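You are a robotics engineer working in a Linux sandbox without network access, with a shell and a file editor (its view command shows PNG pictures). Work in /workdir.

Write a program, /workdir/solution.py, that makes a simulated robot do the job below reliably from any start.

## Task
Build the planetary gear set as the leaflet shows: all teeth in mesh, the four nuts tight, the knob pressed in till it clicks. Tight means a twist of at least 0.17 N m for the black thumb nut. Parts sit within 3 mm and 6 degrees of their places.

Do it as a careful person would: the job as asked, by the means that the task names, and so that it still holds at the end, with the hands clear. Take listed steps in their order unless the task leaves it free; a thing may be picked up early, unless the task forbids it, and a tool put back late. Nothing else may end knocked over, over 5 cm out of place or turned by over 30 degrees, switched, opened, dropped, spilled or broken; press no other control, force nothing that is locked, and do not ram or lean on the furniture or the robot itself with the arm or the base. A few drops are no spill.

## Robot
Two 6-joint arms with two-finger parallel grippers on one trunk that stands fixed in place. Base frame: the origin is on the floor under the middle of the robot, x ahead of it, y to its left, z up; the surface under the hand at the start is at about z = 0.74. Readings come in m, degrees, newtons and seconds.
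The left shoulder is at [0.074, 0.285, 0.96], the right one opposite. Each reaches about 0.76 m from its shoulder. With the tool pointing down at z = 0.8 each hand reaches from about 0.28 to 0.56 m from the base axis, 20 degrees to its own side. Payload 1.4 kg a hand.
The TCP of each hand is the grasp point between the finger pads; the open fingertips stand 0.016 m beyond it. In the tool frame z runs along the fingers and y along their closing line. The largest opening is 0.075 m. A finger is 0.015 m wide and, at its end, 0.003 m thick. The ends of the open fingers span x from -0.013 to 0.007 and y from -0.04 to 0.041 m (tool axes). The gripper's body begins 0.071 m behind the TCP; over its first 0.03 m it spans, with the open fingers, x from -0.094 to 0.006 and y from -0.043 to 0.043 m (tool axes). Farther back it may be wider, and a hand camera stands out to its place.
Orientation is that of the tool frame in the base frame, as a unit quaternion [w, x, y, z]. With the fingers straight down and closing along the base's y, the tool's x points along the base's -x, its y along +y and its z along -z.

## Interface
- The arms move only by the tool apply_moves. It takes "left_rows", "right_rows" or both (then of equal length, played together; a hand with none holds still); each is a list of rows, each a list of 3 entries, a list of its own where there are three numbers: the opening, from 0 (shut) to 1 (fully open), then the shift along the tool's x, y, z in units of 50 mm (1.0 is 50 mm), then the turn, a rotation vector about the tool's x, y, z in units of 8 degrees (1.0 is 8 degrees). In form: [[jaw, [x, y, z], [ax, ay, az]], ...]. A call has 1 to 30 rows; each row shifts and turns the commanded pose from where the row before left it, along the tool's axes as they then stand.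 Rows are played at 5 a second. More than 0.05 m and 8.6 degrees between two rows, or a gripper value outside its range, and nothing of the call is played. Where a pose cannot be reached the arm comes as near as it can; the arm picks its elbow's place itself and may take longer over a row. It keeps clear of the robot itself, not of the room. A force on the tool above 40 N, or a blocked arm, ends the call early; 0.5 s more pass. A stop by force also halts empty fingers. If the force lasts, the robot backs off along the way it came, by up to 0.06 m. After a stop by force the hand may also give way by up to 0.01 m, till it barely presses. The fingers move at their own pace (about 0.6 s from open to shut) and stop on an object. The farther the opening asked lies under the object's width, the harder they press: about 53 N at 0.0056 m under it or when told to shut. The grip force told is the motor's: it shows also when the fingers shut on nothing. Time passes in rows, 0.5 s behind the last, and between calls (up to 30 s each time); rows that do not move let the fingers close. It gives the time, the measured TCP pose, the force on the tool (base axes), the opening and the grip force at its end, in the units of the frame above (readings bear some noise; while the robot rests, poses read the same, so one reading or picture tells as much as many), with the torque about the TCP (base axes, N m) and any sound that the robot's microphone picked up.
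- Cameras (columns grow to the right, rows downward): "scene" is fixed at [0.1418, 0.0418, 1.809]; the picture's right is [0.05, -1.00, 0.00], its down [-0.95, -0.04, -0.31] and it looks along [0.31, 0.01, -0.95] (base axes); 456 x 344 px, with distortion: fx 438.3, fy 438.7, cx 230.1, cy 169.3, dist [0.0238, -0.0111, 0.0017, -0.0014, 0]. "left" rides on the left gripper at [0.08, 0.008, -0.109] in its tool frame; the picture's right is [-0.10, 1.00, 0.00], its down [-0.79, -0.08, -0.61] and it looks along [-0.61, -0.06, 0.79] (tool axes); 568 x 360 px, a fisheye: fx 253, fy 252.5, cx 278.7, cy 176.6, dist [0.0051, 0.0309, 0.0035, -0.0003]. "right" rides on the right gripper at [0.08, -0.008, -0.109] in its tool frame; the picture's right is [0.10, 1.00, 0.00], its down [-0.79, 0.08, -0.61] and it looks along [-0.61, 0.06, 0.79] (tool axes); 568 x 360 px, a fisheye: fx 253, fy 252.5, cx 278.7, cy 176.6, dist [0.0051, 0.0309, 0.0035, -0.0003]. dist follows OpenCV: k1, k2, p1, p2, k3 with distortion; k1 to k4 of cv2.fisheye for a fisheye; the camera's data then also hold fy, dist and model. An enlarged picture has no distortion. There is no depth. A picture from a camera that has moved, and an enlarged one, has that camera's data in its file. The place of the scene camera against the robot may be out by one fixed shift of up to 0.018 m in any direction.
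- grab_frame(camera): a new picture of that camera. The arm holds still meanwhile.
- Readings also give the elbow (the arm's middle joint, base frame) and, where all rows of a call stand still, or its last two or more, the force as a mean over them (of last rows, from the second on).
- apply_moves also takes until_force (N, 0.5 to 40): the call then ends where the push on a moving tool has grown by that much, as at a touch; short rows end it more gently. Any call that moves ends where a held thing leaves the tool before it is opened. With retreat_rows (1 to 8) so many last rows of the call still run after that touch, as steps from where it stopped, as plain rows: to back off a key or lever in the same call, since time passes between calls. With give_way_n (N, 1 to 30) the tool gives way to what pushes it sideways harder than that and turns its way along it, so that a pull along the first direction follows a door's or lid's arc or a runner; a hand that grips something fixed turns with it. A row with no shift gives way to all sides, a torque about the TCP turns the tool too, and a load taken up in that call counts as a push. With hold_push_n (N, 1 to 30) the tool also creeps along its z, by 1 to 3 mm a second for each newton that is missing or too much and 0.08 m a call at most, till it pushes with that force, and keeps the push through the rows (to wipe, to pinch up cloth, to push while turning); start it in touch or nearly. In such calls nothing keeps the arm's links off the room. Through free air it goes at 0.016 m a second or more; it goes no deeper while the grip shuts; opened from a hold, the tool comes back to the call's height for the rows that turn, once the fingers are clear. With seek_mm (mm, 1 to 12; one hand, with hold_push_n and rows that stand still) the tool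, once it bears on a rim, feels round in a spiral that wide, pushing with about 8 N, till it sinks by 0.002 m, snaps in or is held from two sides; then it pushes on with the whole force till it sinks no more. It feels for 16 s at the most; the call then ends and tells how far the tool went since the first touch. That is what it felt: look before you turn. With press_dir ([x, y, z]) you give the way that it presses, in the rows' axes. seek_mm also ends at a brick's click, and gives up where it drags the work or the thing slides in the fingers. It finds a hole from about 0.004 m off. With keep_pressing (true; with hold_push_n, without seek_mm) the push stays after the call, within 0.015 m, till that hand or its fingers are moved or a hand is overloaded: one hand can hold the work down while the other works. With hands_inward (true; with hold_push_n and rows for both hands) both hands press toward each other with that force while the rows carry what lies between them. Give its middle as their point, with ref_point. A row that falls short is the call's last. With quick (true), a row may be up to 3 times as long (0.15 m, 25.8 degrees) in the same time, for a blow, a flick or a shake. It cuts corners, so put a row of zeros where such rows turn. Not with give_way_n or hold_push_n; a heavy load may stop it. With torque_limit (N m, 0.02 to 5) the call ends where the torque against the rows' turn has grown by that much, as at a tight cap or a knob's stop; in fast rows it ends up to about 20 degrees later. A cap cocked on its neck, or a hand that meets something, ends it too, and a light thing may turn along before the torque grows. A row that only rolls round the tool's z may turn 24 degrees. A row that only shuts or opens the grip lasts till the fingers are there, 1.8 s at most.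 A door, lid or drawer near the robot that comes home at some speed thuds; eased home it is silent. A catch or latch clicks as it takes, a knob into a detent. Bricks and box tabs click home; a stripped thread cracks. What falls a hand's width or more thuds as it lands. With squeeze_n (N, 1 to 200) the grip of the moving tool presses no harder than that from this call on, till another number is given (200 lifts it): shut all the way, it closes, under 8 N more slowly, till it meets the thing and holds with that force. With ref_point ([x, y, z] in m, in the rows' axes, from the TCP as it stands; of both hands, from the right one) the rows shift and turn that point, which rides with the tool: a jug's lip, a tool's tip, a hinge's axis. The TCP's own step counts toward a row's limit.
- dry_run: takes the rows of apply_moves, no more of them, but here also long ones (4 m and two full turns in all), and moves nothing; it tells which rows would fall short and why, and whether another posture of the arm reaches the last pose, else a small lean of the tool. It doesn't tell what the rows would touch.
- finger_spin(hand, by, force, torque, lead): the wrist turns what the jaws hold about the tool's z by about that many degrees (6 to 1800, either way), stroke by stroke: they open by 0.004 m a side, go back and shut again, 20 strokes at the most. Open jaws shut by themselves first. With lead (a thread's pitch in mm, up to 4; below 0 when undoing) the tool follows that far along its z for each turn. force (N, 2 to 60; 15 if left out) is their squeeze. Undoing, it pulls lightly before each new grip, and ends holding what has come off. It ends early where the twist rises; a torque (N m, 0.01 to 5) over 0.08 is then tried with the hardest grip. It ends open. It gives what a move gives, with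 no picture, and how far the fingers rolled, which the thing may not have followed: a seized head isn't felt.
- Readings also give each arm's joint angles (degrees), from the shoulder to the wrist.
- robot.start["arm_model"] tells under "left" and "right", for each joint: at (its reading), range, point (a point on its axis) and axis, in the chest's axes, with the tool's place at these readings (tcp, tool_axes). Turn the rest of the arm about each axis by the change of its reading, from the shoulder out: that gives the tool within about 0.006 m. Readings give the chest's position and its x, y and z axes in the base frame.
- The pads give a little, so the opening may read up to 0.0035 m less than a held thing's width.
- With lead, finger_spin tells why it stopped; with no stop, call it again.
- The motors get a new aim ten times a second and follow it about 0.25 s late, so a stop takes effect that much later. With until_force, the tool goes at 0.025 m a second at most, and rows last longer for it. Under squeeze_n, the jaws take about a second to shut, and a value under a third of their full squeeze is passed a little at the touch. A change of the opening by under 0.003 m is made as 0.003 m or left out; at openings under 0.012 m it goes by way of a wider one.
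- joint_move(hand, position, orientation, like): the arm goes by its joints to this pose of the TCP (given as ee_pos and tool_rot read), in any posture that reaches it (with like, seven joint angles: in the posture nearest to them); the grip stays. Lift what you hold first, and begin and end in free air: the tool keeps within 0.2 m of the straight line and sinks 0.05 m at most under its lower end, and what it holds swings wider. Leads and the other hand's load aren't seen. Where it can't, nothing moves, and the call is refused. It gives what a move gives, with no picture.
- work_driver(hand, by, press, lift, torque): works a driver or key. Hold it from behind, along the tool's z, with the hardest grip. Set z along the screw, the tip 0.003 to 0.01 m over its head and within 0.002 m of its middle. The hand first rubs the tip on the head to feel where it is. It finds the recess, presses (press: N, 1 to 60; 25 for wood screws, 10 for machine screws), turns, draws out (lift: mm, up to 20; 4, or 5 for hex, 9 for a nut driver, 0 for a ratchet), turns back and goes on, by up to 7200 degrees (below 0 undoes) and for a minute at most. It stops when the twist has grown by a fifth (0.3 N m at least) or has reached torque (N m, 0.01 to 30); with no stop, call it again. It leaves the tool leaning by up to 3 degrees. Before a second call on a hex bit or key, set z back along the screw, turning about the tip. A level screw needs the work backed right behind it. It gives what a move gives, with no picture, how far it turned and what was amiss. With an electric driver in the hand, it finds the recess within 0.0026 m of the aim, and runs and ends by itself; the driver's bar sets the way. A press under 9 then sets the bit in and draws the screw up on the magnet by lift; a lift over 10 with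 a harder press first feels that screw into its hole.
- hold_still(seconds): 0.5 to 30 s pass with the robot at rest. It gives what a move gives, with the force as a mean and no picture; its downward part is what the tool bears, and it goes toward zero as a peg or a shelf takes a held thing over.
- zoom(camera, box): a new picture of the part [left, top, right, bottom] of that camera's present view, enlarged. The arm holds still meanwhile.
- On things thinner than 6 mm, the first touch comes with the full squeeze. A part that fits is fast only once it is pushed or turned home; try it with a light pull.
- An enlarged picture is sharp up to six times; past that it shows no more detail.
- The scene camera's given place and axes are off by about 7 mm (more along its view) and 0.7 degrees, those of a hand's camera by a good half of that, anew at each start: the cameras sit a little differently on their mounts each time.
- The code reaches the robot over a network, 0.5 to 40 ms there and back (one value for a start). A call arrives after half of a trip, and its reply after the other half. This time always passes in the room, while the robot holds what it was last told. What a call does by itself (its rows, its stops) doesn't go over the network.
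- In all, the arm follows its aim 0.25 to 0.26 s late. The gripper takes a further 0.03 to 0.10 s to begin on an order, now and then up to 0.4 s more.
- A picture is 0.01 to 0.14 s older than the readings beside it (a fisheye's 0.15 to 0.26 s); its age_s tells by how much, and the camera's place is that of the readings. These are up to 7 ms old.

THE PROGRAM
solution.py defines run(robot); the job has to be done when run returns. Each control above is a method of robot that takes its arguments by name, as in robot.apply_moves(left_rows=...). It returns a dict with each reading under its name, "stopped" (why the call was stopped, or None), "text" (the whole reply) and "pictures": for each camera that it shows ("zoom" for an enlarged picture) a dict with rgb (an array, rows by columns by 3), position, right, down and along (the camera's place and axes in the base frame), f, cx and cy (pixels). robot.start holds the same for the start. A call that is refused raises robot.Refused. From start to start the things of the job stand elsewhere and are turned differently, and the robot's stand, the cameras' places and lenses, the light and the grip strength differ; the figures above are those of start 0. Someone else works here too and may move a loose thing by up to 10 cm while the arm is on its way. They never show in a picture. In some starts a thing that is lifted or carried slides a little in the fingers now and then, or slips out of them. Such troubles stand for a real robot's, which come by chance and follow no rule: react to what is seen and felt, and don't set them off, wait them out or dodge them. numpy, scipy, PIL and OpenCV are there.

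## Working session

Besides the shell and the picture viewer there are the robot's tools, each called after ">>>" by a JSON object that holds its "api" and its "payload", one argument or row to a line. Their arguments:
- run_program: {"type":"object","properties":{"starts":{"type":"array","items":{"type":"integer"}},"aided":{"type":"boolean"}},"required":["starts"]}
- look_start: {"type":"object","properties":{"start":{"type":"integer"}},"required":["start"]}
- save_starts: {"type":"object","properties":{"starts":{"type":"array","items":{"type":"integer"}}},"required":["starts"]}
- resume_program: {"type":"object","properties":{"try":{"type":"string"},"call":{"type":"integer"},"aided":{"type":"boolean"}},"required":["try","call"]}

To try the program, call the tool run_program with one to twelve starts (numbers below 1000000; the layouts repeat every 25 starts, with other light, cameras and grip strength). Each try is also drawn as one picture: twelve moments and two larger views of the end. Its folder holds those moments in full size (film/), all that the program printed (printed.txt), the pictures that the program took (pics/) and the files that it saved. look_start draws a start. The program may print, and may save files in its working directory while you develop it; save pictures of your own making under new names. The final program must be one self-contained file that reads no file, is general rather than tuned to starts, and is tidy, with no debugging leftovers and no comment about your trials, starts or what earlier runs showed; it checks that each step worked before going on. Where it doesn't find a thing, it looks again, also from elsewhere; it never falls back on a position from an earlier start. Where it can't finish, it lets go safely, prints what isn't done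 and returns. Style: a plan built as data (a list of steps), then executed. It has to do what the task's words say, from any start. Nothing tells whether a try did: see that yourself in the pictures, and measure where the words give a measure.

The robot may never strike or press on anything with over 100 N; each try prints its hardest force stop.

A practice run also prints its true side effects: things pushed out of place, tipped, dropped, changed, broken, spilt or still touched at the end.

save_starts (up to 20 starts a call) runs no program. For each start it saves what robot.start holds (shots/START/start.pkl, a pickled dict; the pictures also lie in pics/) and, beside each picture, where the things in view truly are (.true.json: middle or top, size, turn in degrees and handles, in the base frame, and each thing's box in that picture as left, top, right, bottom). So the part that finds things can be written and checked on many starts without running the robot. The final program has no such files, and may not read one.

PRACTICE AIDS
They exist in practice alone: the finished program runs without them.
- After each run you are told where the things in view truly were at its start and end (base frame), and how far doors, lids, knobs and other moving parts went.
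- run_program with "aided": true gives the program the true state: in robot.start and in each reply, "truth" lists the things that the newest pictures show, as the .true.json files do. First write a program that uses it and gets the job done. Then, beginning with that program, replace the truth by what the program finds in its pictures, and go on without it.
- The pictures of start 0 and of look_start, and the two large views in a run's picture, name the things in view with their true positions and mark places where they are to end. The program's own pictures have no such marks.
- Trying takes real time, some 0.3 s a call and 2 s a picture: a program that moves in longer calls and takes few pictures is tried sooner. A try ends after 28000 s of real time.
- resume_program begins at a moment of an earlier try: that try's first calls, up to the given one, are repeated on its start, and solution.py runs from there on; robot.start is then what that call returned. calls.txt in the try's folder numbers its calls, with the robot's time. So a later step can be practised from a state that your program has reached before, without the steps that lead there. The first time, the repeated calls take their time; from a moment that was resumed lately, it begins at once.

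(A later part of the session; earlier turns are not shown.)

```bash
cd /workdir && cat src/50_bench.py src/60_moves.py src/65_grasps.py src/90_run.py exp/e4.py
```

```text
# ---------------------------------------------------------------- what is known of the table

BIN_TOP, LEAFLET_SLOPE = TABLE + 0.086, np.tan(29 * DEG)


class Relief:
    """How high things stand on the table, cell by cell."""
    CORNER, CELL, COUNT = np.array([0.1, -0.8]), 1 * MM, np.array([800, 1600])

    def __init__(self, heights=TABLE):
        self.heights, self.grown = np.full(self.COUNT, heights, np.float32), {}

    def cells(self, points):
        index = np.clip(((points[..., :2] - self.CORNER) / self.CELL).astype(int), 0, self.COUNT - 1)
        return index[..., 0], index[..., 1]

    def add(self, points):
        np.maximum.at(self.heights, self.cells(points), points[:, 2].astype(np.float32))
        self.grown = {}
        return self

    def add_slope(self, foot, skew, middle):
        """A card that leans away from the robot, with its foot at x = foot + skew * y."""
        x, y = (self.CORNER[k] + np.arange(self.COUNT[k]) * self.CELL for k in range(2))
        rise = np.minimum((x[:, None] - foot - skew * y) / LEAFLET_SLOPE, 0.3) * (np.abs(y - middle) < 0.26)
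        self.heights, self.grown = np.maximum(self.heights, (TABLE + rise).astype(np.float32)), {}
        return self

    def room(self, points, margin):
        """How far the points are, at the least, above whatever stands within the margin of them."""
        if margin not in self.grown:
            self.grown[margin] = cv2.dilate(self.heights, np.ones((2 * round(margin / self.CELL) + 1,) * 2, np.uint8))
        return (points[..., 2] - self.grown[margin][self.cells(points)]).min(-1)

    def shows(self, eye, point):
        """Whether the line of sight to a point is free, but for its last stretch."""
        return self.room(np.linspace(eye, point + unit(eye - point) * 0.035, 40), 2 * MM) > 0


@dataclass(eq=False)
class Thing:
    """A loose part. Until it is measured from near by, its frame only tells about where it is."""
    shape: Shape
    frame: np.ndarray
    votes: float = 1.0
    measured: bool = False
    failures: int = 0

    @property
    def middle(self):
        return carry(self.frame, self.shape.middle)

    @property
    def bottom(self):
        return carry(self.frame, self.shape.points)[:, 2].min()

    def skin(self):
        if self.measured or self.shape is not KNOB:
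            return carry(self.frame, self.shape.skin)
        return carry(self.frame, PLANET.skin * 1.4)


class Bench:
    """The base with the parts that are on it, the loose parts, and the things that must not be touched."""

    def __init__(self):
        self.base, self.built, self.loose, self.empty_spots, self.surveyed = None, {}, [], [], False
        self.furniture = Relief().add_slope(0.63, 0, 0.08)
        self.unknown = Relief(self.furniture.heights)
        self.unknown.heights[280:] = np.maximum(self.unknown.heights[280:], TABLE + 0.05)
        self.unknown.heights[250:, :520] = BIN_TOP

    def assembly(self, without=None):
        """The base and the parts on it, as (shape, frame)."""
        return [(BASE, self.base)] + [(step.shape, self.base @ frame) for step, frame in self.built.items() if step is not without]

    def relief(self, without=None):
        relief = Relief((self.furniture if self.surveyed else self.unknown).heights)
        for thing in self.loose:
            if thing is not without:
                relief.add(thing.skin())
        for shape, frame in self.assembly(without) if self.base is not None and without is not BASE else ():
            relief.add(carry(frame, shape.skin))
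        return relief

    def note_furniture(self, views):
        """Finds the leaflet by the marks printed on it, and the bin by its colour. Each view comes with its fingers."""
        points = landmarks([view for view, _ in views])
        feet = points[:, 0] - (points[:, 2] - TABLE) * LEAFLET_SLOPE
        marks = (points[:, 2] > TABLE + 0.04) & (points[:, 2] < TABLE + 0.3) & (np.abs(feet - self.base[0, 3] - 0.15) < 0.1)
        feet, sides = feet[marks], points[marks, 1]
        lines = [(foot, skew) for foot in np.arange(0.58, 0.8, 0.004) for skew in np.arange(-0.26, 0.27, 0.02)]
        foot, skew = max(lines, key=lambda line: np.exp(-((feet - line[0] - line[1] * sides) / 0.008) ** 2).sum())
        on_card = np.abs(feet - foot - skew * sides) < 0.01
        if on_card.sum() >= 12:
            self.furniture = Relief().add_slope(foot - 6 * MM, skew, np.percentile(sides[on_card], [2, 98]).mean())
        for view, fingers in views:
            low, high = Plan(view, TABLE, fingers), Plan(view, BIN_TOP, fingers)
            self.furniture.add(high.points[low.bin_cells() & high.bin_cells()])
        self.surveyed = True

    def note_parts(self, views, wanted):
        """Adds the likeliest unknown parts that wide pictures show, up to the wanted number of each kind."""
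        plans = [Plan(view, TABLE + 0.016, fingers) for view, fingers in views]
        for shape in SPOT_RADII:
            missing = wanted.count(shape) - len(self.parts(shape))
            spots = [spot for plan in plans if missing > 0 for spot in plan.spots(shape) if self.in_the_open(spot[1], plan.view.eye)]
            found = []
            while spots:
                best = max(spots, key=lambda spot: spot[0])[1]
                near = [norm(point - best) < 0.012 + shape.size / 4 for _, point in spots]
                votes, points = zip(*compress(spots, near))
                point, spots = np.average(points, 0, votes), list(compress(spots, np.logical_not(near)))
                doubts = sum(other is shape and norm((point - spot)[:2]) < 0.012 + shape.size / 4 for other, spot in self.empty_spots)
                found.append((sum(votes) / (1 + max(len(votes), sum(plan.shows(point) for plan in plans))) / 10 ** doubts, point))
            for votes, point in sorted(found, key=lambda spot: -spot[0]):
                if len(self.parts(shape)) < wanted.count(shape) and self.is_vacant(point, shape):
                    self.loose.append(Thing(shape, pose(position=[*point[:2], TABLE + 5 * MM]), votes))

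    def floors(self, point):
        """The heights at which a part may lie there."""
        levels = [3] if np.abs(carry(inverse(self.base), point)[:2]).max() > 0.06 else []
        if norm((point - self.base[:3, 3])[:2]) < 0.1:
            levels += [PLATE] + [level for count, level in ((1, 28), (6, 39), (11, 50)) if len(self.built) >= count]
        return TABLE + np.array(levels) * MM

    def parts(self, shape):
        return [thing for thing in self.loose if thing.shape is shape]

    def in_the_open(self, point, eye):
        return 0.17 < point[0] < 0.76 and -0.6 < point[1] < 0.72 and self.furniture.room(np.linspace(eye, point, 60), MM) > 0

    def is_vacant(self, point, shape):
        """Whether no known part lies at a point."""
        known = [(thing.shape, thing.frame) for thing in self.loose] + self.assembly()[1:]
        if shape is NUT:
            known += [(BASE, self.base)]
        for other, frame in known:
            distance = norm((point - carry(frame, other.middle))[:2])
            if {RING: 0.045, BASE: 0.06}.get(other, 0) * (other is not shape) <= distance < {BASE: 0.08, BRIDGE: 0.04}.get(other, other.radius + 8 * MM):
                return False
        return True


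# ---------------------------------------------------------------- getting about

def travel(arm, target, relief, rest=2):
    """Takes the hand and what it holds to a pose, as low as is clear. True if nothing stopped it."""
    cloud = hand_skin(arm.width, arm.opening)[::3]
    if arm.held:
        cloud = np.vstack([cloud, carry(arm.held.frame, arm.held.shape.points)])

    def raised(frame, lift):
        return arm.tool_at(arm.solve(shifted(frame, UP * lift)))

    def lift_for(frame):
        lift = 0.0
        while lift < 0.15 and (room := relief.room(carry(raised(frame, lift), cloud), 14 * MM)) < 14 * MM:
            lift += min(16 * MM - room, 0.03)
        return lift

    if not arm.in_step:
        arm.glide(raised(arm.goal, lift_for(arm.goal) + 5 * MM), pace=0.012)
        arm.get_in_step()
    start, first, last = arm.goal, arm.aim, arm.solve(target)
    target = arm.tool_at(last)
    count = int(max(norm(target[:3, 3] - start[:3, 3]) / 0.025, np.abs(last - first).max() / (7 * DEG))) + 1
    frames = [pose(arm.tool_at(first + (last - first) * share)[:3, :3], blend(start, target, share)[:3, 3])
              for share in np.linspace(0, 1, count + 1)]
    lifts = maximum_filter1d([lift_for(frame) for frame in frames], 5, mode="nearest")
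    way = [raised(frame, lift) for frame, lift in zip(frames, lifts)]
    commands = arm.line(way[0], 0.02) * (2 if lifts[0] > 0 else 0)
    commands = commands[:len(commands) // 2] + commands[-1:]
    commands += [command for frame in way[1:] for command in arm.line(frame, 0.04)]
    if lifts[-1] > 0:
        commands += arm.line(way[-1], 0.02) + arm.line(target, 0.015)
    if not arm.play(commands, rest):
        return False
    arm.learn_sag()
    return True


def viewpoint(arm, point, spot, bench, aside=0.0, lean=0.0):
    """A clear pose from which the camera sees a point at about that spot of the tool's frame, or None."""
    cloud, relief, options = hand_skin(FULL_OPENING)[::3], bench.relief(), []
    radial = heading(point - SHOULDERS[arm.side])
    for back, turn, tip in product((0, 0.025, 0.05, 0.09), np.array([0, -20, 20, -45, 45, -70, 70]) * DEG, np.arange(-20, 50, 10) * DEG):
        cost = back / 0.03 + abs(turn) / (35 * DEG) + abs(tip - lean) / (30 * DEG)
        if options and cost > min(options)[0]:
            continue
        tool = aimed(point, radial + aside + turn, tip) @ pose(position=-np.array(spot) - UP * back)
        cost += arm.strain(tool)
        if cost < np.inf and relief.room(carry(tool, cloud), 10 * MM) > 10 * MM and bench.furniture.shows(carry(tool, arm.mount[:3, 3]), point):
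            options.append((cost, len(options), tool))
    return min(options)[2] if options else None


# ---------------------------------------------------------------- choosing a grip

@dataclass(frozen=True)
class Hold:
    """Where the pads take a part: points between them and the width in mm, the turn between such grips, and the force."""
    centres: tuple
    width: float
    every: float = 15
    squeeze: float = 200


HOLDS = {STUD: Hold(((0, 0, 30),), 8), RING: Hold(((0, 58.7, 13), (0, -58.7, 13)), 14.5),
         BRIDGE: Hold(((36, 0, 7), (-36, 0, 7)), 22, 90), PLANET: Hold(((0, 0, 20.5),), 22), SUN: Hold(((0, 0, 20.5),), 22),
         BUSHING: Hold(((0, 0, 19), (0, 0, 14)), 12.3), NUT: Hold(((0, 0, 10.5),), 23.5), KNOB: Hold(((0, 0, 49),), 33.5)}
ELBOW_ROOM = ((0.0, 8 * MM, 4 * MM), (0.5, 6 * MM, 2 * MM), (1.5, 3.5 * MM, 1 * MM))


@dataclass(eq=False)
class Purpose:
    """Why a part is taken: the poses it may be put in, each with a cost, and whether they cover all its turns alike."""
    name: str
    cost: float
    targets: list
    lift: float = 0.03
    most_lean: float = 90
    any_turn: bool = True


@dataclass
class Grasp:
    """The tool in a part's frame, with the point between the pads, and how wide to open for it."""
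    arm: Arm
    grip: np.ndarray
    centre: np.ndarray
    opening: float
    purpose: Purpose


def free_opening(relief, tool, width, floor=TABLE):
    """A cost, and the widest opening with which the hand is clear in this pose."""
    for cost, gap, margin in ELBOW_ROOM:
        opening = min(width + 2 * gap, FULL_OPENING)
        cloud = carry(tool, hand_skin(opening))
        if relief.room(cloud, margin) > 0.8 * MM and cloud[:, 2].min() > floor + 0.8 * MM:
            return cost, opening
    return np.inf, width


def pose_cost(arm, tool, lift):
    """How awkward it is to come down into a pose from that much higher."""
    if tool[2, 2] > -np.cos(63 * DEG) or (strain := arm.strain(tool)) == np.inf:
        return np.inf
    return (strain + arm.strain(shifted(tool, UP * lift))) / 2


def best_placing(arm, grip, width, purpose, relief):
    """The cheapest of the target poses of a held part, as (cost, target, opening to let go with)."""
    best = np.inf, None, width
    costs = [extra + pose_cost(arm, target @ grip, purpose.lift) for extra, target in purpose.targets]
    for index in np.argsort(costs):
        if costs[index] >= best[0]:
            break
        target = purpose.targets[index][1]
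        cost, opening = free_opening(relief, target @ grip, width)
        if costs[index] + cost < best[0] and relief.room(carry(target @ grip, hand_skin(width)), 1 * MM) > 0.5 * MM:
            best = costs[index] + cost, target, opening
    return best


def choose_grasp(arms, thing, purposes, bench, without):
    """The cheapest way to take a part for one of the purposes, or None."""
    hold, crowded, cleared = HOLDS[thing.shape], bench.relief(), bench.relief(without)
    width, floor, options = hold.width * MM, thing.bottom, []
    level = heading(thing.frame[2, :2]) if hold.every < 90 and tilt(thing.frame) > 2 * DEG else 0.0
    whims = np.random.default_rng(abs(thing.failures)).uniform(0, np.clip(thing.failures, 0, 3), 360)
    for arm, centre, turn, lean in product(arms, hold.centres, np.arange(0, 360, hold.every), np.arange(-90, 91, 7.5)):
        grip = pose(rz(level + turn * DEG)) @ aimed(np.array(centre) * MM, 0, lean * DEG)
        if (cost := pose_cost(arm, thing.frame @ grip, 0.035)) < np.inf:
            options.append((cost + whims[turn] + abs(lean) / 25 + 3 * abs((thing.frame @ grip)[2, 1]), arm, centre, lean, grip))
    placings, best, least = {}, None, np.inf
    for first_cost, arm, centre, lean, centred in sorted(options, key=lambda option: option[0]):
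        for depth in (6.5, 5, 3.5, 2):
            grip = centred @ pose(position=[1 * MM, 0, (depth - 16) * MM])
            tool, cost = thing.frame @ grip, first_cost + 0.25 * (6.5 - depth)
            if cost >= least:
                break
            tightness, opening = free_opening(crowded, tool, width, floor)
            cost += tightness + 1.5 * (not bench.furniture.shows(carry(shifted(tool, UP * 0.03), arm.mount[:3, 3]), thing.middle))
            if cost >= least or cleared.room(carry(tool, hand_skin(width, (width + opening) / 2)), 1 * MM) < 0.5 * MM:
                continue
            for purpose in purposes:
                if cost + purpose.cost < least and abs(lean) <= purpose.most_lean:
                    key = purpose, arm, centre, lean, depth, purpose.any_turn or heading(grip[:3, 1])
                    if key not in placings:
                        placings[key] = purpose.cost + best_placing(arm, grip, width, purpose, cleared)[0]
                    if cost + placings[key] < least:
                        best, least = Grasp(arm, grip, centred[:3, 3], opening, purpose), cost + placings[key]
    return best




def run(robot):
    left = Builder(robot).build(PLAN)
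    print("Not done: " + ", ".join(step.shape.name for step in left) if left else "The gear set is built.")
RESUME = None
SKIP_TIGHTEN = True
def experiment(robot):
    if SKIP_TIGHTEN: Builder.tighten = lambda self, step: None
    b = restore(*RESUME) if RESUME else Builder(robot)
    left = b.build([s for s in PLAN if s not in b.bench.built or s.finish and b.bench.built[s][2, 3] > (s.home + 0.1) * MM])
    print("left", [s.shape.name for s in left])
```

```bash
cd /workdir && head -340 src/70_builder.py
```

```text
# ---------------------------------------------------------------- the plan

@dataclass(frozen=True, eq=False)
class Step:
    """One part of the leaflet, with its spot on the base. The heights, in mm, are those of its underside: where it
    meets something on the way down, where it rests when put in, and where it is home once it is finished."""
    shape: Shape
    spot: np.ndarray
    gates: tuple
    rest: float
    home: float
    finish: str = ""


CENTRE = np.zeros(3)
PLAN = [Step(RING, CENTRE, (PLATE + 3,), PLATE, PLATE),
        *(Step(BUSHING, stud, (STUD_TOP,), PLATE, PLATE) for stud in STUDS),
        *(Step(PLANET, stud, (STUD_TOP, PLATE + 26, PLATE + 16), PLATE, PLATE) for stud in STUDS),
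        Step(SUN, CENTRE, (PLATE + 12,), PLATE, PLATE),
        Step(BRIDGE, CENTRE, (STUD_TOP,), PLATE + 26, PLATE + 26),
        *(Step(NUT, stud, (STUD_TOP,), STUD_TOP - 1.55, PLATE + 36, "tighten") for stud in STUDS),
        Step(KNOB, CENTRE, (PLATE + 36,), PLATE + 22, PLATE + 14, "press")]


# ---------------------------------------------------------------- the work

AXES = np.r_[np.eye(3), -np.eye(3)]
SPARE_SPOTS = [(0.3, 0.19), (0.32, 0.25), (0.26, 0.17), (0.3, 0.47)]
NUDGES = np.vstack([np.zeros((2, 2)), circle(1.9, 6)[[0, 3, 1, 4, 2, 5]]]) * MM
WIGGLES = {PLANET: (-4, 4, -9, 9, -15, 15), SUN: (-4, 4, -9, 9, -15, 15), BRIDGE: (-3, 3)}
PITCH, CATCH_TURN, TIGHT, MOST_PUSH, TRIES = 1.25, 45, 0.33, 32, 8
WORK_SPOT = np.array([0.31, 0.0, TABLE])
SURVEY = {"left": [(0.39, 0.2, 0), (0.47, 0.22, 18), (0.47, 0.44, 18), (0.39, 0.48, 0)],
          "right": [(0.39, -0.08, 0), (0.47, -0.12, 18), (0.47, -0.32, 18), (0.39, -0.33, 0)]}
NEAR_SURVEY = {"left": [(0.27, 0.42, -15), (0.27, 0.24, -15), (0.27, 0.1, -15), (0.42, 0.1, 10)],
               "right": [(0.27, -0.42, -15), (0.27, -0.24, -15), (0.27, -0.1, -15), (0.45, -0.45, 10)]}


class Trouble(Exception):
    """A step did not work out; it is worth another try."""


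class Builder:
    def __init__(self, robot):
        self.robot, self.bench = robot, Bench()
        self.arms = [Arm(robot, side) for side in SHOULDERS]
        self.sightings, self.stand, self.taken = [], 0, None

    # ---- moving

    def park(self, arm):
        rest = aimed([0.27, 0.4 * arm.sign, 0.96])
        if norm(arm.tool[:3, 3] - rest[:3, 3]) > 0.04:
            travel(arm, rest, self.bench.relief(), 0)

    def go(self, arm, target, without=None):
        """Travels to a pose, with the other hand out of the way."""
        if target is None:
            raise Trouble("no pose within reach")
        for other in self.arms:
            if other is not arm:
                self.park(other)
        if not travel(arm, target, self.bench.relief(without)):
            self.check_grip(arm)
            raise Trouble("the arm was stopped on its way")

    def nearer_arm(self, point):
        return min(self.arms, key=lambda arm: norm(point - SHOULDERS[arm.side]))

    def overlook(self, arm, x, y, lean):
        """A wide picture from high above the table."""
        arm.opening = FULL_OPENING
        self.go(arm, aimed([x, y, 0.93], heading(np.array([x, y, 0]) - SHOULDERS[arm.side]) / 2, lean * DEG))
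        return arm.glance()

    # ---- the base, and calibration by it

    def check_camera(self, arm):
        for shift in (0.0, 0.05, -0.05):
            view = self.overlook(arm, 0.3 + shift, arm.sign * (0.24 + shift), -5)
            arm.gains = arm.gains * white_balance(view)
            if arm.find_fingers(arm.zoom(carry(arm.tool, [[0, 0.05, 0.016], [0, -0.05, 0.016], [0, 0, -0.03]]), 1.15)):
                return
        raise Trouble("the fingers were not made out")

    def rim_in(self, arm, view):
        votes, middle = Plan(view, TABLE + 0.013, arm.fingers()).rim()
        if votes > 0.21:
            self.bench.base = pose(np.eye(3) if self.bench.base is None else self.bench.base[:3, :3], [*middle[:2], TABLE])
        return votes > 0.21

    def find_base(self):
        spots = [(0.43, 0.14, 10), (0.43, -0.05, 10), (0.34, 0.1, 0), (0.34, -0.1, 0), (0.47, 0.28, 18), (0.47, -0.2, 18)]
        for spot in spots:
            arm = self.nearer_arm(np.array(spot))
            if self.rim_in(arm, self.overlook(arm, *spot)):
                return
        raise Trouble("the base was not found")

    def base_view(self, arm):
        return arm.zoom(carry(self.bench.base, np.c_[circle(0.1, 8), np.full(8, 0.02)]), 1.0)

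    def sight_base(self, arm, level=True, extra=()):
        """Measures the base from where the hand is; extra lists more parts on it. Returns the picture, or None if that failed."""
        bench, view = self.bench, self.base_view(arm)
        if view is None:
            return None
        guess = pose(rz(spin(bench.base)), [*bench.base[:2, 3], TABLE]) if level else bench.base
        model = BASE.carrying([(step.shape, frame) for step, frame in bench.built.items() if step.shape in (BUSHING, BRIDGE)])
        others = [(step.shape, guess @ frame) for step, frame in bench.built.items() if step.shape not in (BUSHING, BRIDGE)]
        others += [(shape, guess @ frame) for shape, frame in extra] + arm.in_view()
        options = dict(shift=np.array([20, 20, 1 if level else 20]) * MM, turn=np.array([0.25, 0.25, 5] if level else [4, 4, 4]) * DEG)
        fit = fit_shape([view], model, guess, others, (3, 2, 1.3, 0.8), **options)
        if fit.score < 0.53 or not level:
            starts = [shifted(guess, offset) for offset in [np.zeros(3), *np.c_[circle(0.014, 4), np.zeros(4)]]]
            rough = max((fit_shape([view], model, start, others, (14, 9, 5, 3), **options) for start in starts), key=Fit.merit)
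            rough = fit_spins([view], model, rough.frame, others, reaches=(2.4, 1.5), **options)
            fit = max(fit, fit_shape([view], model, rough.frame, others, (1.5, 1, 0.8), **options), key=Fit.merit)
        keep("base", view, [(BASE, fit.frame)] + [(a, fit.frame @ b) for a, b in model.riders] + others, fit.score)  #dev
        note("  base", fit.score, gap6(difference(fit.frame, guess)))  #dev
        if fit.score < 0.45:
            return None
        bench.base = fit.frame @ pose(rz(-np.round(wrap(spin(fit.frame) - spin(guess)) / BASE.period) * BASE.period))
        return view

    def need_base(self, arm):
        if not self.sight_base(arm):
            raise Trouble("the base is not where it was")

    def calibrate_arm(self, arm, looks, distance):
        """Sights the base from several sides and solves for the arm's and the camera's errors."""
        arm.opening, count = FULL_OPENING, 0
        for aside, lean in looks:
            target = viewpoint(arm, self.bench.base[:3, 3] + UP * 0.015, (0.025, 0, distance), self.bench, aside * DEG * arm.sign, lean * DEG)
            if target is None:
                continue
            self.go(arm, target)
            if view := self.sight_base(arm, False) or self.rim_in(arm, arm.glance()) and self.sight_base(arm, False):
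                seen = inverse(view.frame) @ self.bench.base
                self.sightings.append((arm, view.angles, seen, self.stand))
                misses = calibrate(self.arms, self.sightings)
                self.bench.base = arm.tool_at(view.angles) @ arm.mount @ seen
                count += 1
        if count < 2:
            raise Trouble("the base could not be measured")
        return misses

    def pull_base(self, spots):
        """Draws the base by the nearest of these studs toward where both hands reach it from above."""
        def measure(arm, thing):
            self.need_base(arm)
            thing.frame = bench.base @ pose(position=spot)

        bench, way = self.bench, (WORK_SPOT - self.bench.base[:3, 3]) * [1, 1, 0]
        spot = max(spots, key=lambda stud: way @ bench.base[:3, :3] @ stud)
        stud, end = Thing(STUD, bench.base @ pose(position=spot)), WORK_SPOT + 0.032 * unit(way)
        purpose = Purpose("pull", 0, [(0, pose(stud.frame[:3, :3], end))], 0.05, 45, False)
        grasp = choose_grasp(self.arms, stud, [purpose], bench, BASE)
        if grasp is None:
            raise Trouble("the base is out of reach")
        arm = grasp.arm
        self.take_hold(stud, grasp, measure)
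        start, way, arm.held = arm.tool, (end - stud.frame[:3, 3]) * [1, 1, 0], None
        for offset in (way * [0.85, 0, 0], way):
            target = shifted(start, offset)
            if not arm.glide(target, pace=0.012, push=4.5 * unit((target - arm.goal)[:3, 3]), rest=1):
                break
        bench.base = shifted(bench.base, (arm.tool - start)[:3, 3] * [1, 1, 0])
        self.stand += 1
        self.let_go(arm, grasp.opening, 0.05)

    def draw_near(self):
        """Brings the base within easy reach, as long as it has a bare stud."""
        spots = [step.spot for step in PLAN if step.shape is BUSHING and step not in self.bench.built]
        for _ in range(3):
            if not spots or norm((self.bench.base[:3, 3] - WORK_SPOT)[:2]) < 0.04:
                break
            self.pull_base(spots)
            self.calibrate_arm(self.arms[0], [(0, 0), (-50, 20)], 0.12)
            note("pulled", self.bench.base[:3, 3] / MM, spin(self.bench.base) / DEG)  #dev

    def prepare(self):
        """Gets to know the cameras, the arms and the table, and brings the base within easy reach."""
        for arm in self.arms:
            self.park(arm)
        for arm in self.arms:
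            self.check_camera(arm)
        self.find_base()
        self.stand += 1
        first = self.nearer_arm(self.bench.base[:3, 3])
        for arm in sorted(self.arms, key=lambda arm: arm is not first):
            self.calibrate_arm(arm, [(0, 10), (-35, 25), (35, 0)], 0.15)
        self.survey(SURVEY)
        self.draw_near()
        self.calibrate_arm(self.arms[0], [(0, 35), (50, 10), (20, -20)], 0.12)
        misses = self.calibrate_arm(self.arms[1], [(0, 0), (-50, 20), (0, 35), (50, 10), (20, -20)], 0.12)
        note("calibrated", gap6(np.sqrt((misses ** 2).mean(0))))  #dev
        self.bench.loose = []
        self.survey(SURVEY)

    # ---- finding parts

    def wanted(self):
        return [step.shape for step in PLAN if step not in self.bench.built]

    def survey(self, spots):
        views = [(self.overlook(arm, *spot), arm.fingers()) for arm in self.arms for spot in spots[arm.side]]
        if not self.bench.surveyed:
            self.bench.note_furniture(views)
        self.bench.note_parts(views, self.wanted())

    def measure(self, arm, thing):
        """Fits a loose part in an enlarged picture from where the hand is. True if it is there."""
        shape, others = thing.shape, self.bench.assembly() + arm.in_view()
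        for _ in range(2):
            view = arm.zoom(thing.middle + AXES * (shape.size / 2 + (5 if thing.measured else 16) * MM), 1.0)
            if view is None:
                return False
            fits = [fit_shape([view], shape, thing.frame, others, (5, 3, 2, 1, 0.6), 6 * MM, 5 * DEG)] if thing.measured else []
            for upright in (True, False):
                if not fits or max(fits, key=Fit.merit).score < 0.58 or (shape is BUSHING and not thing.measured):
                    for floor in self.bench.floors(thing.middle):
                        fits += recognise(view, shape, thing.middle, floor, others, upright)
            fit = max(fits, key=Fit.merit, default=Fit(thing.frame))
            keep(shape.name, view, [(shape, fit.frame)], fit.score)  #dev
            note("  seen", shape.name, fit.score, "tilt", tilt(fit.frame) / DEG, carry(fit.frame, shape.middle) / MM, "moved", (carry(fit.frame, shape.middle) - thing.middle) / MM)  #dev
            if fit.score < 0.48:
                return False
            moved = norm(carry(fit.frame, shape.middle) - thing.middle)
            thing.frame, thing.measured = fit.frame, True
            if tilt(fit.frame) < (5 if shape is BUSHING else 2.5) * DEG:
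                thing.frame = turned(fit.frame, swing(fit.frame[:3, 2], UP), thing.middle)
            if moved < 0.014:
                break
        return True

    def examine(self, thing):
        """Takes a close look at a loose part. If it is not there, forgets it and notes what is around instead."""
        bench, arm, views = self.bench, self.nearer_arm(thing.middle), []
        spot = (0.02, 0, 0.11) if thing.shape.size > 0.08 else (0, 0, 0.07)
        for aside in (0, 40 * DEG * arm.sign):
            arm.opening = FULL_OPENING
            if (target := viewpoint(arm, thing.middle, spot, bench, aside)) is not None:
                self.go(arm, target)
                if self.measure(arm, thing):
                    bench.loose = [other for other in bench.loose if other is thing or norm((other.middle - thing.middle)[:2]) > 9 * MM]
                    return True
                views.append((arm.glance(), arm.fingers()))
        bench.loose.remove(thing)
        bench.empty_spots.append((thing.shape, thing.middle))
        bench.note_parts(views, [thing.shape] * self.wanted().count(thing.shape))
        return False

    def find(self, shape):
        """A measured loose part of this kind."""
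        for _ in range(5):
            for spots in (SURVEY, NEAR_SURVEY):
                if not self.bench.parts(shape):
                    self.survey(spots)
            for thing in sorted(self.bench.parts(shape), key=lambda thing: (thing.failures, thing.middle[0] - 0.1 * thing.votes))[:1]:
                if self.examine(thing):
                    return thing
        raise Trouble(f"no {shape.name} was found")

    # ---- taking and letting go

    def take_hold(self, thing, grasp, measure):
        """Closes the fingers on a part, after a last look from just above it."""
        arm, hold = grasp.arm, HOLDS[thing.shape]
        lift = max(0.02, 10 * MM - self.bench.relief().room(carry(thing.frame @ grasp.grip, hand_skin(hold.width * MM)), 3 * MM))
        arm.opening = grasp.opening
        self.go(arm, shifted(thing.frame @ grasp.grip, UP * lift))
        measure(arm, thing)
        tool = thing.frame @ grasp.grip
        arm.play(arm.line(shifted(tool, UP * lift * 0.7), 0.005) + arm.line(tool, 0.002), 1)
        if arm.settle(tool, UP * 0.01, 1.5 * MM, 4) > 3 * MM:
            self.let_go(arm, grasp.opening, lift)
            raise Trouble(f"the hand did not get to the {thing.shape.name}")
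        in_hand = inverse(arm.tool) @ thing.frame
        arm.set_opening(0, squeeze_n=hold.squeeze)
        note("  grip", gap6(difference(tool, arm.tool)), "width", arm.width / MM)  #dev
        if abs(arm.width / MM - hold.width + 0.5) > 2.5:
            self.let_go(arm, grasp.opening, lift)
            raise Trouble(f"the {thing.shape.name} was not gripped")
        arm.held = Thing(thing.shape, shifted(in_hand, [0, -carry(in_hand, grasp.centre)[1], 0]))

    def let_go(self, arm, opening, lift):
        arm.relax()
        arm.set_opening(opening, 2)
        arm.held = None
        arm.glide(shifted(arm.goal, UP * lift), pace=0.01)

    def still_there(self, arm, thing):
        before = thing.frame
        if not self.measure(arm, thing) or np.abs(difference(thing.frame, before, thing.shape.middle) / np.repeat([8 * MM, 8 * DEG], 3)).max() > 1:
            raise Trouble(f"the {thing.shape.name} is not where it was")

    def check_grip(self, arm):
        if arm.held and arm.has_lost():
            raise Trouble(f"the {arm.held.shape.name} has left the fingers")

    def sight_held(self, arm):
        """Measures how the part sits in the fingers. True if it was made out."""
        self.check_grip(arm)
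        shape, guess = arm.held.shape, arm.tool @ arm.held.frame
        view, others = arm.zoom(carry(guess, shape.points), 1.4), self.bench.assembly() + [arm.fingers()]
        guess = view.frame @ inverse(arm.mount) @ arm.held.frame
        fit, free = (fit_shape([view], shape, guess, others, (3, 2, 1, 0.6), 2 * MM, np.array([play, play, 3]) * DEG) for play in (0.3, 4))
        note("  held tight", fit.score, "free", free.score, gap6(np.kron(np.eye(2), arm.tool[:3, :3].T) @ difference(free.frame, fit.frame)))  #dev
        if free.score > fit.score + 0.04:
            fit = free
        if fit.score < 0.55:
            starts = [turned(guess, rot(arm.tool[:3, 1] * angle * DEG), carry(arm.tool, UP * 0.01)) for angle in (-24, -12, 0, 12, 24)]
            fit = max([fit] + [fit_spins([view], shape, start, others, reaches=(7, 5, 3, 2, 1, 0.6), shift=6 * MM) for start in starts], key=Fit.merit)
        keep("held", view, [(shape, fit.frame)], fit.score)  #dev
        note("  held", fit.score, gap6(np.kron(np.eye(2), arm.tool[:3, :3].T) @ difference(fit.frame, guess, shape.middle)))  #dev
        if fit.score > 0.4:
            arm.held.frame = arm.mount @ inverse(view.frame) @ fit.frame
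        return fit.score > 0.4

    def spare_places(self, thing):
        """Where a part can be set down on the bare table for a better grip: standing, or as it lies."""
        relief, shape, standing, lying = self.bench.relief(thing), thing.shape, [], []
        for (x, y), arm in product(SPARE_SPOTS, self.arms):
            point = np.array([x, y * arm.sign, TABLE])
            if relief.room(point[None], round(shape.radius + 0.03, 2)) > -MM and norm(point - thing.middle) < 0.45:
                for turn in np.arange(0, 360, 20) * DEG:
                    standing.append((norm(point - thing.middle), pose(rz(turn), point)))
                    frame = resting(shape, shifted(turned(thing.frame, rz(turn), thing.middle), point - thing.middle), TABLE)
                    lying.append((2 * frame[:3, 2] @ unit(point - SHOULDERS[arm.side] * [1, 1, 0] - UP * TABLE), frame))
        return [Purpose("lay", 10, lying, any_turn=False)] + [Purpose("stand", 4, standing)] * (shape is not KNOB)

    def put_down(self, arm, purposes):
        """Sets the held part on the table."""
        shape, width = arm.held.shape, HOLDS[arm.held.shape].width * MM
        for lift in (0.03, 0.012):
            options = [best_placing(arm, inverse(arm.held.frame), width, purpose, self.bench.relief()) for purpose in purposes]
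            _, target, opening = min(options, key=lambda option: option[0])
            self.go(arm, None if target is None else shifted(target, UP * lift) @ inverse(arm.held.frame))
            self.sight_held(arm)
```

```bash
cd /workdir && tail -n +341 src/70_builder.py
```

```text
        arm.glide(shifted(target, -UP * 2.5 * MM) @ inverse(arm.held.frame), pace=0.002, rest=1)
        thing = Thing(shape, resting(shape, arm.tool @ arm.held.frame, TABLE), 9, True, self.taken.failures)
        self.bench.loose.append(thing)
        self.let_go(arm, opening, 0.03)
        return thing

    def fetch(self, step):
        """Takes a part for this step, setting it down for a new grip where need be. Returns the arm that has it."""
        thing = self.find(step.shape)
        for _ in range(4):
            if thing.shape is BUSHING and thing.frame[:3, 2] @ (unit(thing.middle - SHOULDERS[self.nearer_arm(thing.middle).side])) > 0:
                thing.frame = thing.frame @ pose(rx(np.pi), 2 * BUSHING.middle)
            purposes = [self.fitting(step)] + self.spare_places(thing)
            grasp = choose_grasp(self.arms, thing, purposes, self.bench, thing)
            thing.failures += 1
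            if grasp is None:
                break
            arm, self.taken = grasp.arm, thing
            note(" grasp", arm.side, grasp.purpose.name, "lean", 180 - tilt(thing.frame @ grasp.grip) / DEG, "in part", 180 - tilt(grasp.grip) / DEG, "open", grasp.opening / MM)  #dev
            self.take_hold(thing, grasp, self.still_there)
            self.bench.loose.remove(thing)
            arm.glide(shifted(arm.goal, UP * 0.025), pace=0.008)
            self.check_grip(arm)
            if grasp.purpose is purposes[0]:
                return arm
            thing = self.put_down(arm, [grasp.purpose])
            thing.failures -= 1
            if not self.examine(thing):
                break
        raise Trouble(f"there is no good grip on the {step.shape.name}")

    # ---- fitting parts

    def meshing_turn(self, step):
        """The turn on the base at which a gear's teeth fall into the gaps of those that are there."""
        built = [(other.shape, frame) for other, frame in self.bench.built.items()]
        if step.shape is PLANET:
            ring, way = self.bench.built[PLAN[0]], heading(step.spot)
            return way + 3 * wrap(spin(ring) - way, RING.period) + ring[:3, 3] @ flat(way + np.pi / 2) / (18 * MM)
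        turns = np.array([2 * heading(frame[:3, 3]) - spin(frame) for shape, frame in built if shape is PLANET]) + SUN.period / 2
        return np.angle(np.exp(12j * turns).sum()) / 12

    def places(self, step):
        """The frames on the base in which a step's part may rest."""
        if step.shape in (PLANET, SUN):
            turns = self.meshing_turn(step) + np.arange(12) * step.shape.period
        else:
            turns = np.arange(45, 405, 90 if step.shape is BRIDGE else 15) * DEG
        return [pose(rz(turn), step.spot + UP * step.rest * MM) for turn in turns]

    def fitting(self, step):
        seats = [(0, self.bench.base @ place) for place in self.places(step)]
        return Purpose("fit", 0, seats, (step.gates[0] - step.rest + 8) * MM, 38 if step.shape is NUT else 90, step.shape is not BRIDGE)

    def line_up(self, arm, step):
        """Brings the held part just above its first gate, by sight. Returns its pose at rest, and the opening to let go with."""
        purpose, width = self.fitting(step), HOLDS[step.shape].width * MM
        _, seat, opening = best_placing(arm, shifted(inverse(arm.held.frame), UP * 2 * MM), width, purpose, self.bench.relief())
        if seat is None:
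            raise Trouble(f"the {step.shape.name} sits badly in the fingers")
        place, above = inverse(self.bench.base) @ seat, pose(position=UP * (purpose.lift - 4 * MM))
        self.go(arm, shifted(seat @ above, UP * 4 * MM) @ inverse(arm.held.frame))
        if not self.sight_held(arm):
            raise Trouble(f"the {step.shape.name} is not seen in the fingers")
        for attempt in range(5):
            self.check_grip(arm)
            self.need_base(arm)
            seat = self.bench.base @ place
            if step.shape not in (PLANET, SUN, BRIDGE):
                seat = seat @ pose(rz(spin(inverse(seat) @ arm.tool @ arm.held.frame)))
            miss = difference(seat @ above, arm.tool @ arm.held.frame)
            note(" miss", gap6(miss), true_miss(arm, step))  #dev
            if norm(miss[:2]) < (1.3 + 0.3 * attempt) * MM and norm(miss[3:]) < (1.2 + 0.3 * attempt) * DEG:
                return seat, opening
            arm.settle(seat @ above @ inverse(arm.held.frame), arm.held.frame[:3, 3], 1 * MM)
        raise Trouble(f"the {step.shape.name} could not be lined up")

    def height(self, arm):
        """How many mm the held part is above the underside of the base."""
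        return (arm.tool @ arm.held.frame - self.bench.base)[2, 3] / MM

    def hand_for(self, arm, seat, level, turn=0):
        """The tool's pose with the held part straight above its seat, at a height in mm and turned by some degrees."""
        return shifted(seat @ pose(rz(turn * DEG)), UP * (self.bench.base[2, 3] + level * MM - seat[2, 3])) @ inverse(arm.held.frame)

    def sink(self, arm, step, seat, level):
        """Lets the held part down to a height, with a few newtons and small turns where it sticks. True if it got there."""
        turns, stride = [0, *WIGGLES.get(step.shape, ())], 24
        while turns:
            before = self.height(arm)
            arm.glide(self.hand_for(arm, seat, max(level - 3.5, before - stride), turns[0]), pace=0.004 if turns[0] else 0.0013, rest=1)
            self.check_grip(arm)
            note("  sink", level, "turn", turns[0], "at", self.height(arm), gap6(difference(arm.tool @ arm.held.frame, seat))[[0, 1, 3, 4, 5]], arm.force)  #dev
            if self.height(arm) < level:
                return True
            if self.height(arm) > max(before - 3, before - stride + 5 if stride > 10 else 0):
                turns, stride = turns[1:], 10
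        return False

    def catch_thread(self, arm, step, seat, _):
        """Turns a nut on the tip of its stud. True if it then withstands a light pull."""
        arm.play(arm.line(self.hand_for(arm, seat, step.rest), 0.001)
                 + arm.line(self.hand_for(arm, seat, step.rest - 0.5), 0.0002, (0, 0, -1.5))
                 + arm.line(self.hand_for(arm, seat, step.rest - 0.5, -CATCH_TURN), 0.025, (0, 0, -1.5)), 1)
        low = self.height(arm)
        note("  turned on", low, gap6(difference(arm.tool @ arm.held.frame, seat)), arm.force, arm.twist)  #dev
        arm.glide(self.hand_for(arm, seat, low + 2, -CATCH_TURN), pace=0.001, push=(0, 0, 3), rest=1)
        self.check_grip(arm)
        note("  pulled", self.height(arm), arm.force)  #dev
        return self.height(arm) < low + 2.5

    def lower(self, arm, step, seat):
        """Takes the held part through its gates, pecking around where it stops on one. True once it is down."""
        go_through = self.catch_thread if step.shape is NUT else self.sink
        for gate in step.gates:
            for count, nudge in enumerate(NUDGES):
                aim = shifted(seat, [*nudge, 0])
                if count:
                    arm.glide(self.hand_for(arm, aim, gate + 4), pace=0.02)
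                    arm.settle(self.hand_for(arm, aim, gate + 3), arm.held.frame[:3, 3], 1 * MM, 2)
                if go_through(arm, step, aim, max(gate - 4.5, step.rest + 1.2)):
                    break
            else:
                return False
            seat = aim
        return self.height(arm) < step.rest + 1.5 or step.shape is NUT or self.sink(arm, step, seat, step.rest + 1.5)

    def inspect(self, arm, step, frame):
        """Looks for a part over its spot, and notes how the gears stand. Returns its frame on the base, if it is seen."""
        bench = self.bench
        if not (wide := self.sight_base(arm, extra=[(step.shape, frame)])):
            return None
        guess, others = bench.base @ frame, bench.assembly(step) + [arm.fingers()]
        view, play = arm.zoom(carry(guess, step.shape.points), 1.6), 1.5 if step.shape is RING else 0.4
        starts = [shifted(guess, UP * (level * MM - frame[2, 3])) for level in np.arange(step.home, step.gates[0] + 3, 4)]
        options = dict(shift=np.array([play, play, 10]) * MM, turn=np.array([2, 2, 20]) * DEG)
        fit = max((fit_shape([view], step.shape, start, others, (3, 2, 1), **options) for start in starts), key=Fit.merit)
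        if step.shape not in (BUSHING, BRIDGE):
            fit = fit_spins([view], step.shape, fit.frame, others, reaches=(2, 1, 0.6), **options)
        keep("placed", view, [(step.shape, fit.frame)], fit.score)  #dev
        note(" placed", fit.score, gap6(difference(inverse(bench.base) @ fit.frame, frame)))  #dev
        for other in [other for other in bench.built if other.shape in (RING, PLANET) and step.shape is PLANET]:
            around = bench.assembly(other) + [(step.shape, fit.frame), arm.fingers()]
            gear = fit_spins([wide], other.shape, bench.base @ bench.built[other], around, reaches=(2, 1, 0.7), shift=0.7 * MM, turn=np.array([0.3, 0.3, 20]) * DEG)
            note("  gear", gear.score, gap6(difference(inverse(bench.base) @ gear.frame, bench.built[other])))  #dev
            if gear.score > 0.4:
                self.note_built(other, inverse(bench.base) @ gear.frame, other.home)
        return inverse(bench.base) @ fit.frame if fit.score > 0.42 else None

    def note_built(self, step, found, level):
        self.bench.built[step] = pose(rz(spin(found)), [*(found[:2, 3] if step.shape is RING else step.spot[:2]), level * MM])

    def review(self, step, frame, arm=None):
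        """Inspects a part's spot from where that hand is, then from other sides, until the part is seen."""
        found = self.inspect(arm, step, frame) if arm else None
        for aside, lean in ((0, 0), (45, 10), (-45, 10)):
            if found is None:
                point = carry(self.bench.base @ frame, step.shape.middle)
                arm = self.nearer_arm(point)
                arm.opening = FULL_OPENING
                self.go(arm, viewpoint(arm, point, (0.02, 0, 0.08), self.bench, aside * DEG, lean * DEG))
                found = self.inspect(arm, step, frame)
        return found

    def accept(self, step, found):
        """Notes a part that was seen over its spot: as built if it is down, else as one to be taken again."""
        if found is not None and found[2, 3] < (step.rest + 3) * MM:
            self.note_built(step, found, step.rest)
        elif found is not None:
            self.bench.loose.append(Thing(step.shape, self.bench.base @ found, 9, True, -1))
        return step in self.bench.built

    def fit_part(self, step):
        arm = self.fetch(step)
        for _ in range(2):
            seat, opening = self.line_up(arm, step)
            if self.lower(arm, step, seat):
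                break
        else:
            raise Trouble(f"the {step.shape.name} does not go in")
        frame = pose(rz(spin(inverse(self.bench.base) @ arm.tool @ arm.held.frame)), step.spot + UP * step.rest * MM)
        self.let_go(arm, opening, 0.05)
        arm.set_opening(FULL_OPENING, 3)
        if not self.accept(step, self.review(step, frame, arm)):
            raise Trouble(f"the {step.shape.name} is not in its place")

    # ---- tightening and pressing

    def firm_up(self, arm):
        """Turns on by a few degrees at a time until the wrist bears the wanted twist. True if it came to that."""
        for _ in range(10):
            arm.glide(turned(arm.goal, rz(-3 * DEG), carry(arm.goal, [-1 * MM, 0, 0])), pace=0.008, rest=2)
            note("  firm", arm.twist, (arm.command - arm.motors)[5] / DEG, gap6(np.r_[0, 0, 0, arm.angles[3:]])[5], arm.heard)  #dev
            if arm.twist > TIGHT:
                return True
        return False

    def tighten(self, step):
        """Runs a nut down its stud stroke by stroke, the last part slowly, and makes it tight."""
        def hand(turn, level):
            return aimed(carry(bench.base, step.spot + UP * (level + 21) * MM), turn) @ pose(position=[1 * MM, 0, 0])

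        def swing_of(arm):
            turns = heading(hand(0, 0)[:3, 3] - SHOULDERS[arm.side]) + np.arange(110, -111, -5) * DEG
            return [turn for turn in turns if arm.strain(hand(turn, step.rest)) < np.inf and abs(arm.solve(hand(turn, step.home))[5]) < 101 * DEG]

        bench, opening = self.bench, (HOLDS[NUT].width + 11) * MM
        arm = max(self.arms, key=lambda arm: min(len(swing_of(arm)), 30) - norm(arm.tool[:3, 3] - hand(0, 0)[:3, 3]))
        turns, level, arm.opening = swing_of(arm), bench.built[step][2, 3] / MM, opening
        if len(turns) < 8:
            raise Trouble("the nut is out of reach")
        self.go(arm, hand(turns[0], level + 22))
        self.need_base(arm)
        arm.glide(hand(turns[0], level), pace=0.002, rest=1)
        arm.settle(hand(turns[0], level), UP * 0.01, 2 * MM, 2)
        while level > step.home - 1.2 * PITCH:
            arm.set_opening(0)
            if abs(arm.width / MM - HOLDS[NUT].width) > 4:
                raise Trouble("the nut was not gripped")
            stroke = [(turns[0], level)]
            while (left := stroke[-1][0] - turns[-1]) > DEG:
                turn = min(left, (23 if stroke[-1][1] > step.home + 0.5 * PITCH else 6) * DEG)
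                stroke.append((stroke[-1][0] - turn, stroke[-1][1] - PITCH * turn / (2 * np.pi)))
            free = arm.play([arm.lead(arm.solve(hand(turn, max(low, step.home)))) for turn, low in stroke[1:]], quick=True, torque_limit=0.25)
            note("  stroke", level, (turns[0] - heading(-arm.tool[:3, 0])) / DEG % 360, arm.twist, arm.force, arm.width / MM, arm.reply["stopped"], arm.heard)  #dev
            tight = not free and self.firm_up(arm)
            turn = turns[0] - (turns[0] - heading(-arm.tool[:3, 0]) + 0.5) % (2 * np.pi) + 0.5
            level -= PITCH * max(turns[0] - turn, 30 * DEG) / (2 * np.pi)
            self.note_built(step, bench.built[step], max(level, step.home))
            if tight:
                self.let_go(arm, opening, 0.05)
                return self.confirm(arm, step)
            arm.set_opening(opening)
            arm.play([arm.lead(arm.solve(hand(back, max(level, step.home)))) for back in np.linspace(turn, turns[0], 10)[1:]], quick=True)
        raise Trouble("the nut does not get tight")

    def press(self, step):
        """Presses the knob with the shut fingertips, harder and harder, until it clicks."""
        def hand(level):
            top = carry(self.bench.base, step.spot + UP * (level * MM + KNOB.height))
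            return aimed(top, heading(top - SHOULDERS[arm.side]), 8 * DEG) @ pose(position=[1.4 * MM, 0, -16 * MM])

        def bear(*forces):
            return arm.play([arm.lead(arm.solve(hand(step.home)), (0, 0, -force)) for force in np.linspace(*forces, 7)[1:]], 2)

        arm, force, clicked = self.nearer_arm(self.bench.base[:3, 3]), 0, False
        arm.opening = 0.03
        self.go(arm, hand(step.rest + 15))
        self.need_base(arm)
        arm.set_opening(0)
        arm.settle(hand(step.rest + 5), UP * 16 * MM, 1.2 * MM)
        arm.glide(hand(step.home), pace=0.0015)
        while force < MOST_PUSH and not clicked and bear(force, force + 4):
            force, clicked = force + 4, "snap" in arm.heard or "click" in arm.heard
            note("  press", force, gap6(difference(arm.tool, hand(step.home), UP * 16 * MM)), arm.force, arm.heard)  #dev
        if arm.in_step:
            bear(force, 0)
        self.let_go(arm, 0, 0.05)
        self.confirm(arm, step)
        if not clicked and force < MOST_PUSH:
            raise Trouble("the knob has not clicked")

    def confirm(self, arm, step):
        """Sees that a finished part is home."""
        arm.set_opening(FULL_OPENING, 3)
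        found = self.review(step, pose(self.bench.built[step][:3, :3], step.spot + UP * step.home * MM), arm)
        if found is None or found[2, 3] > (step.home + 3) * MM:
            raise Trouble(f"the {step.shape.name} is not home")
        self.note_built(step, found, step.home)

    # ---- the whole job

    def free_hands(self):
        """Sets down what the hands hold, notes where they lost something, and lifts them clear."""
        for arm in self.arms:
            if arm.held and arm.has_lost():
                point = carry(arm.tool @ arm.held.frame, arm.held.shape.middle)
                self.bench.loose.append(Thing(arm.held.shape, pose(position=[*point[:2], self.bench.floors(point)[-1]]), 9, failures=-1))
                arm.held = None
            if arm.held:
                self.put_down(arm, self.spare_places(self.taken))
            elif arm.tool[2, 3] < TABLE + 0.13:
                self.let_go(arm, min(max(arm.opening, arm.width + 8 * MM), FULL_OPENING), 0.04)

    def recover(self, step):
        """After a mishap, finds out anew where the base is and whether the step's part is on it."""
        self.free_hands()
        arm = self.nearer_arm(self.bench.base[:3, 3])
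        arm.opening = FULL_OPENING
        self.go(arm, viewpoint(arm, self.bench.base[:3, 3] + UP * 0.015, (0.025, 0, 0.12), self.bench))
        if not self.sight_base(arm):
            self.find_base()
            self.stand += 1
            self.calibrate_arm(self.nearer_arm(self.bench.base[:3, 3]), [(0, 10), (-35, 25), (35, 0)], 0.15)
        self.draw_near()
        level = self.bench.built.pop(step, None)
        if not any(thing.measured and self.bench.floors(thing.middle)[0] > TABLE + 0.01 for thing in self.bench.parts(step.shape)):
            if self.accept(step, self.review(step, self.places(step)[0])) and level is not None:
                self.bench.built[step] = level

    def do(self, step):
        note("STEP", PLAN.index(step), step.shape.name)  #dev
        if step not in self.bench.built:
            self.fit_part(step)
            if step.finish: checkpoint(self)  #dev
        if step.finish:
            getattr(self, step.finish)(step)

    def persist(self, action, remedy, *arguments):
        """Tries an action again and again, with the remedy in between. True once it has worked."""
        for attempt in range(TRIES):
            try:
                if attempt:
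                    remedy(*arguments)
                action(*arguments)
                return True
            except (Trouble, self.robot.Refused) as trouble:
                print(f"Trying again, as {trouble}.")
                note("TROUBLE", trouble, true_state())  #dev
        return False

    def withdraw(self):
        self.free_hands()
        for arm in self.arms:
            self.park(arm)

    def build(self, plan):
        """Works through the plan, and returns the steps that are not done."""
        left = list(plan)
        if self.bench.built or self.persist(self.prepare, self.free_hands):
            checkpoint(self)  #dev
            while left and self.persist(self.do, self.recover, left[0]):
                left.pop(0)
                checkpoint(self)  #dev
        self.persist(self.withdraw, self.free_hands)
        return left
```

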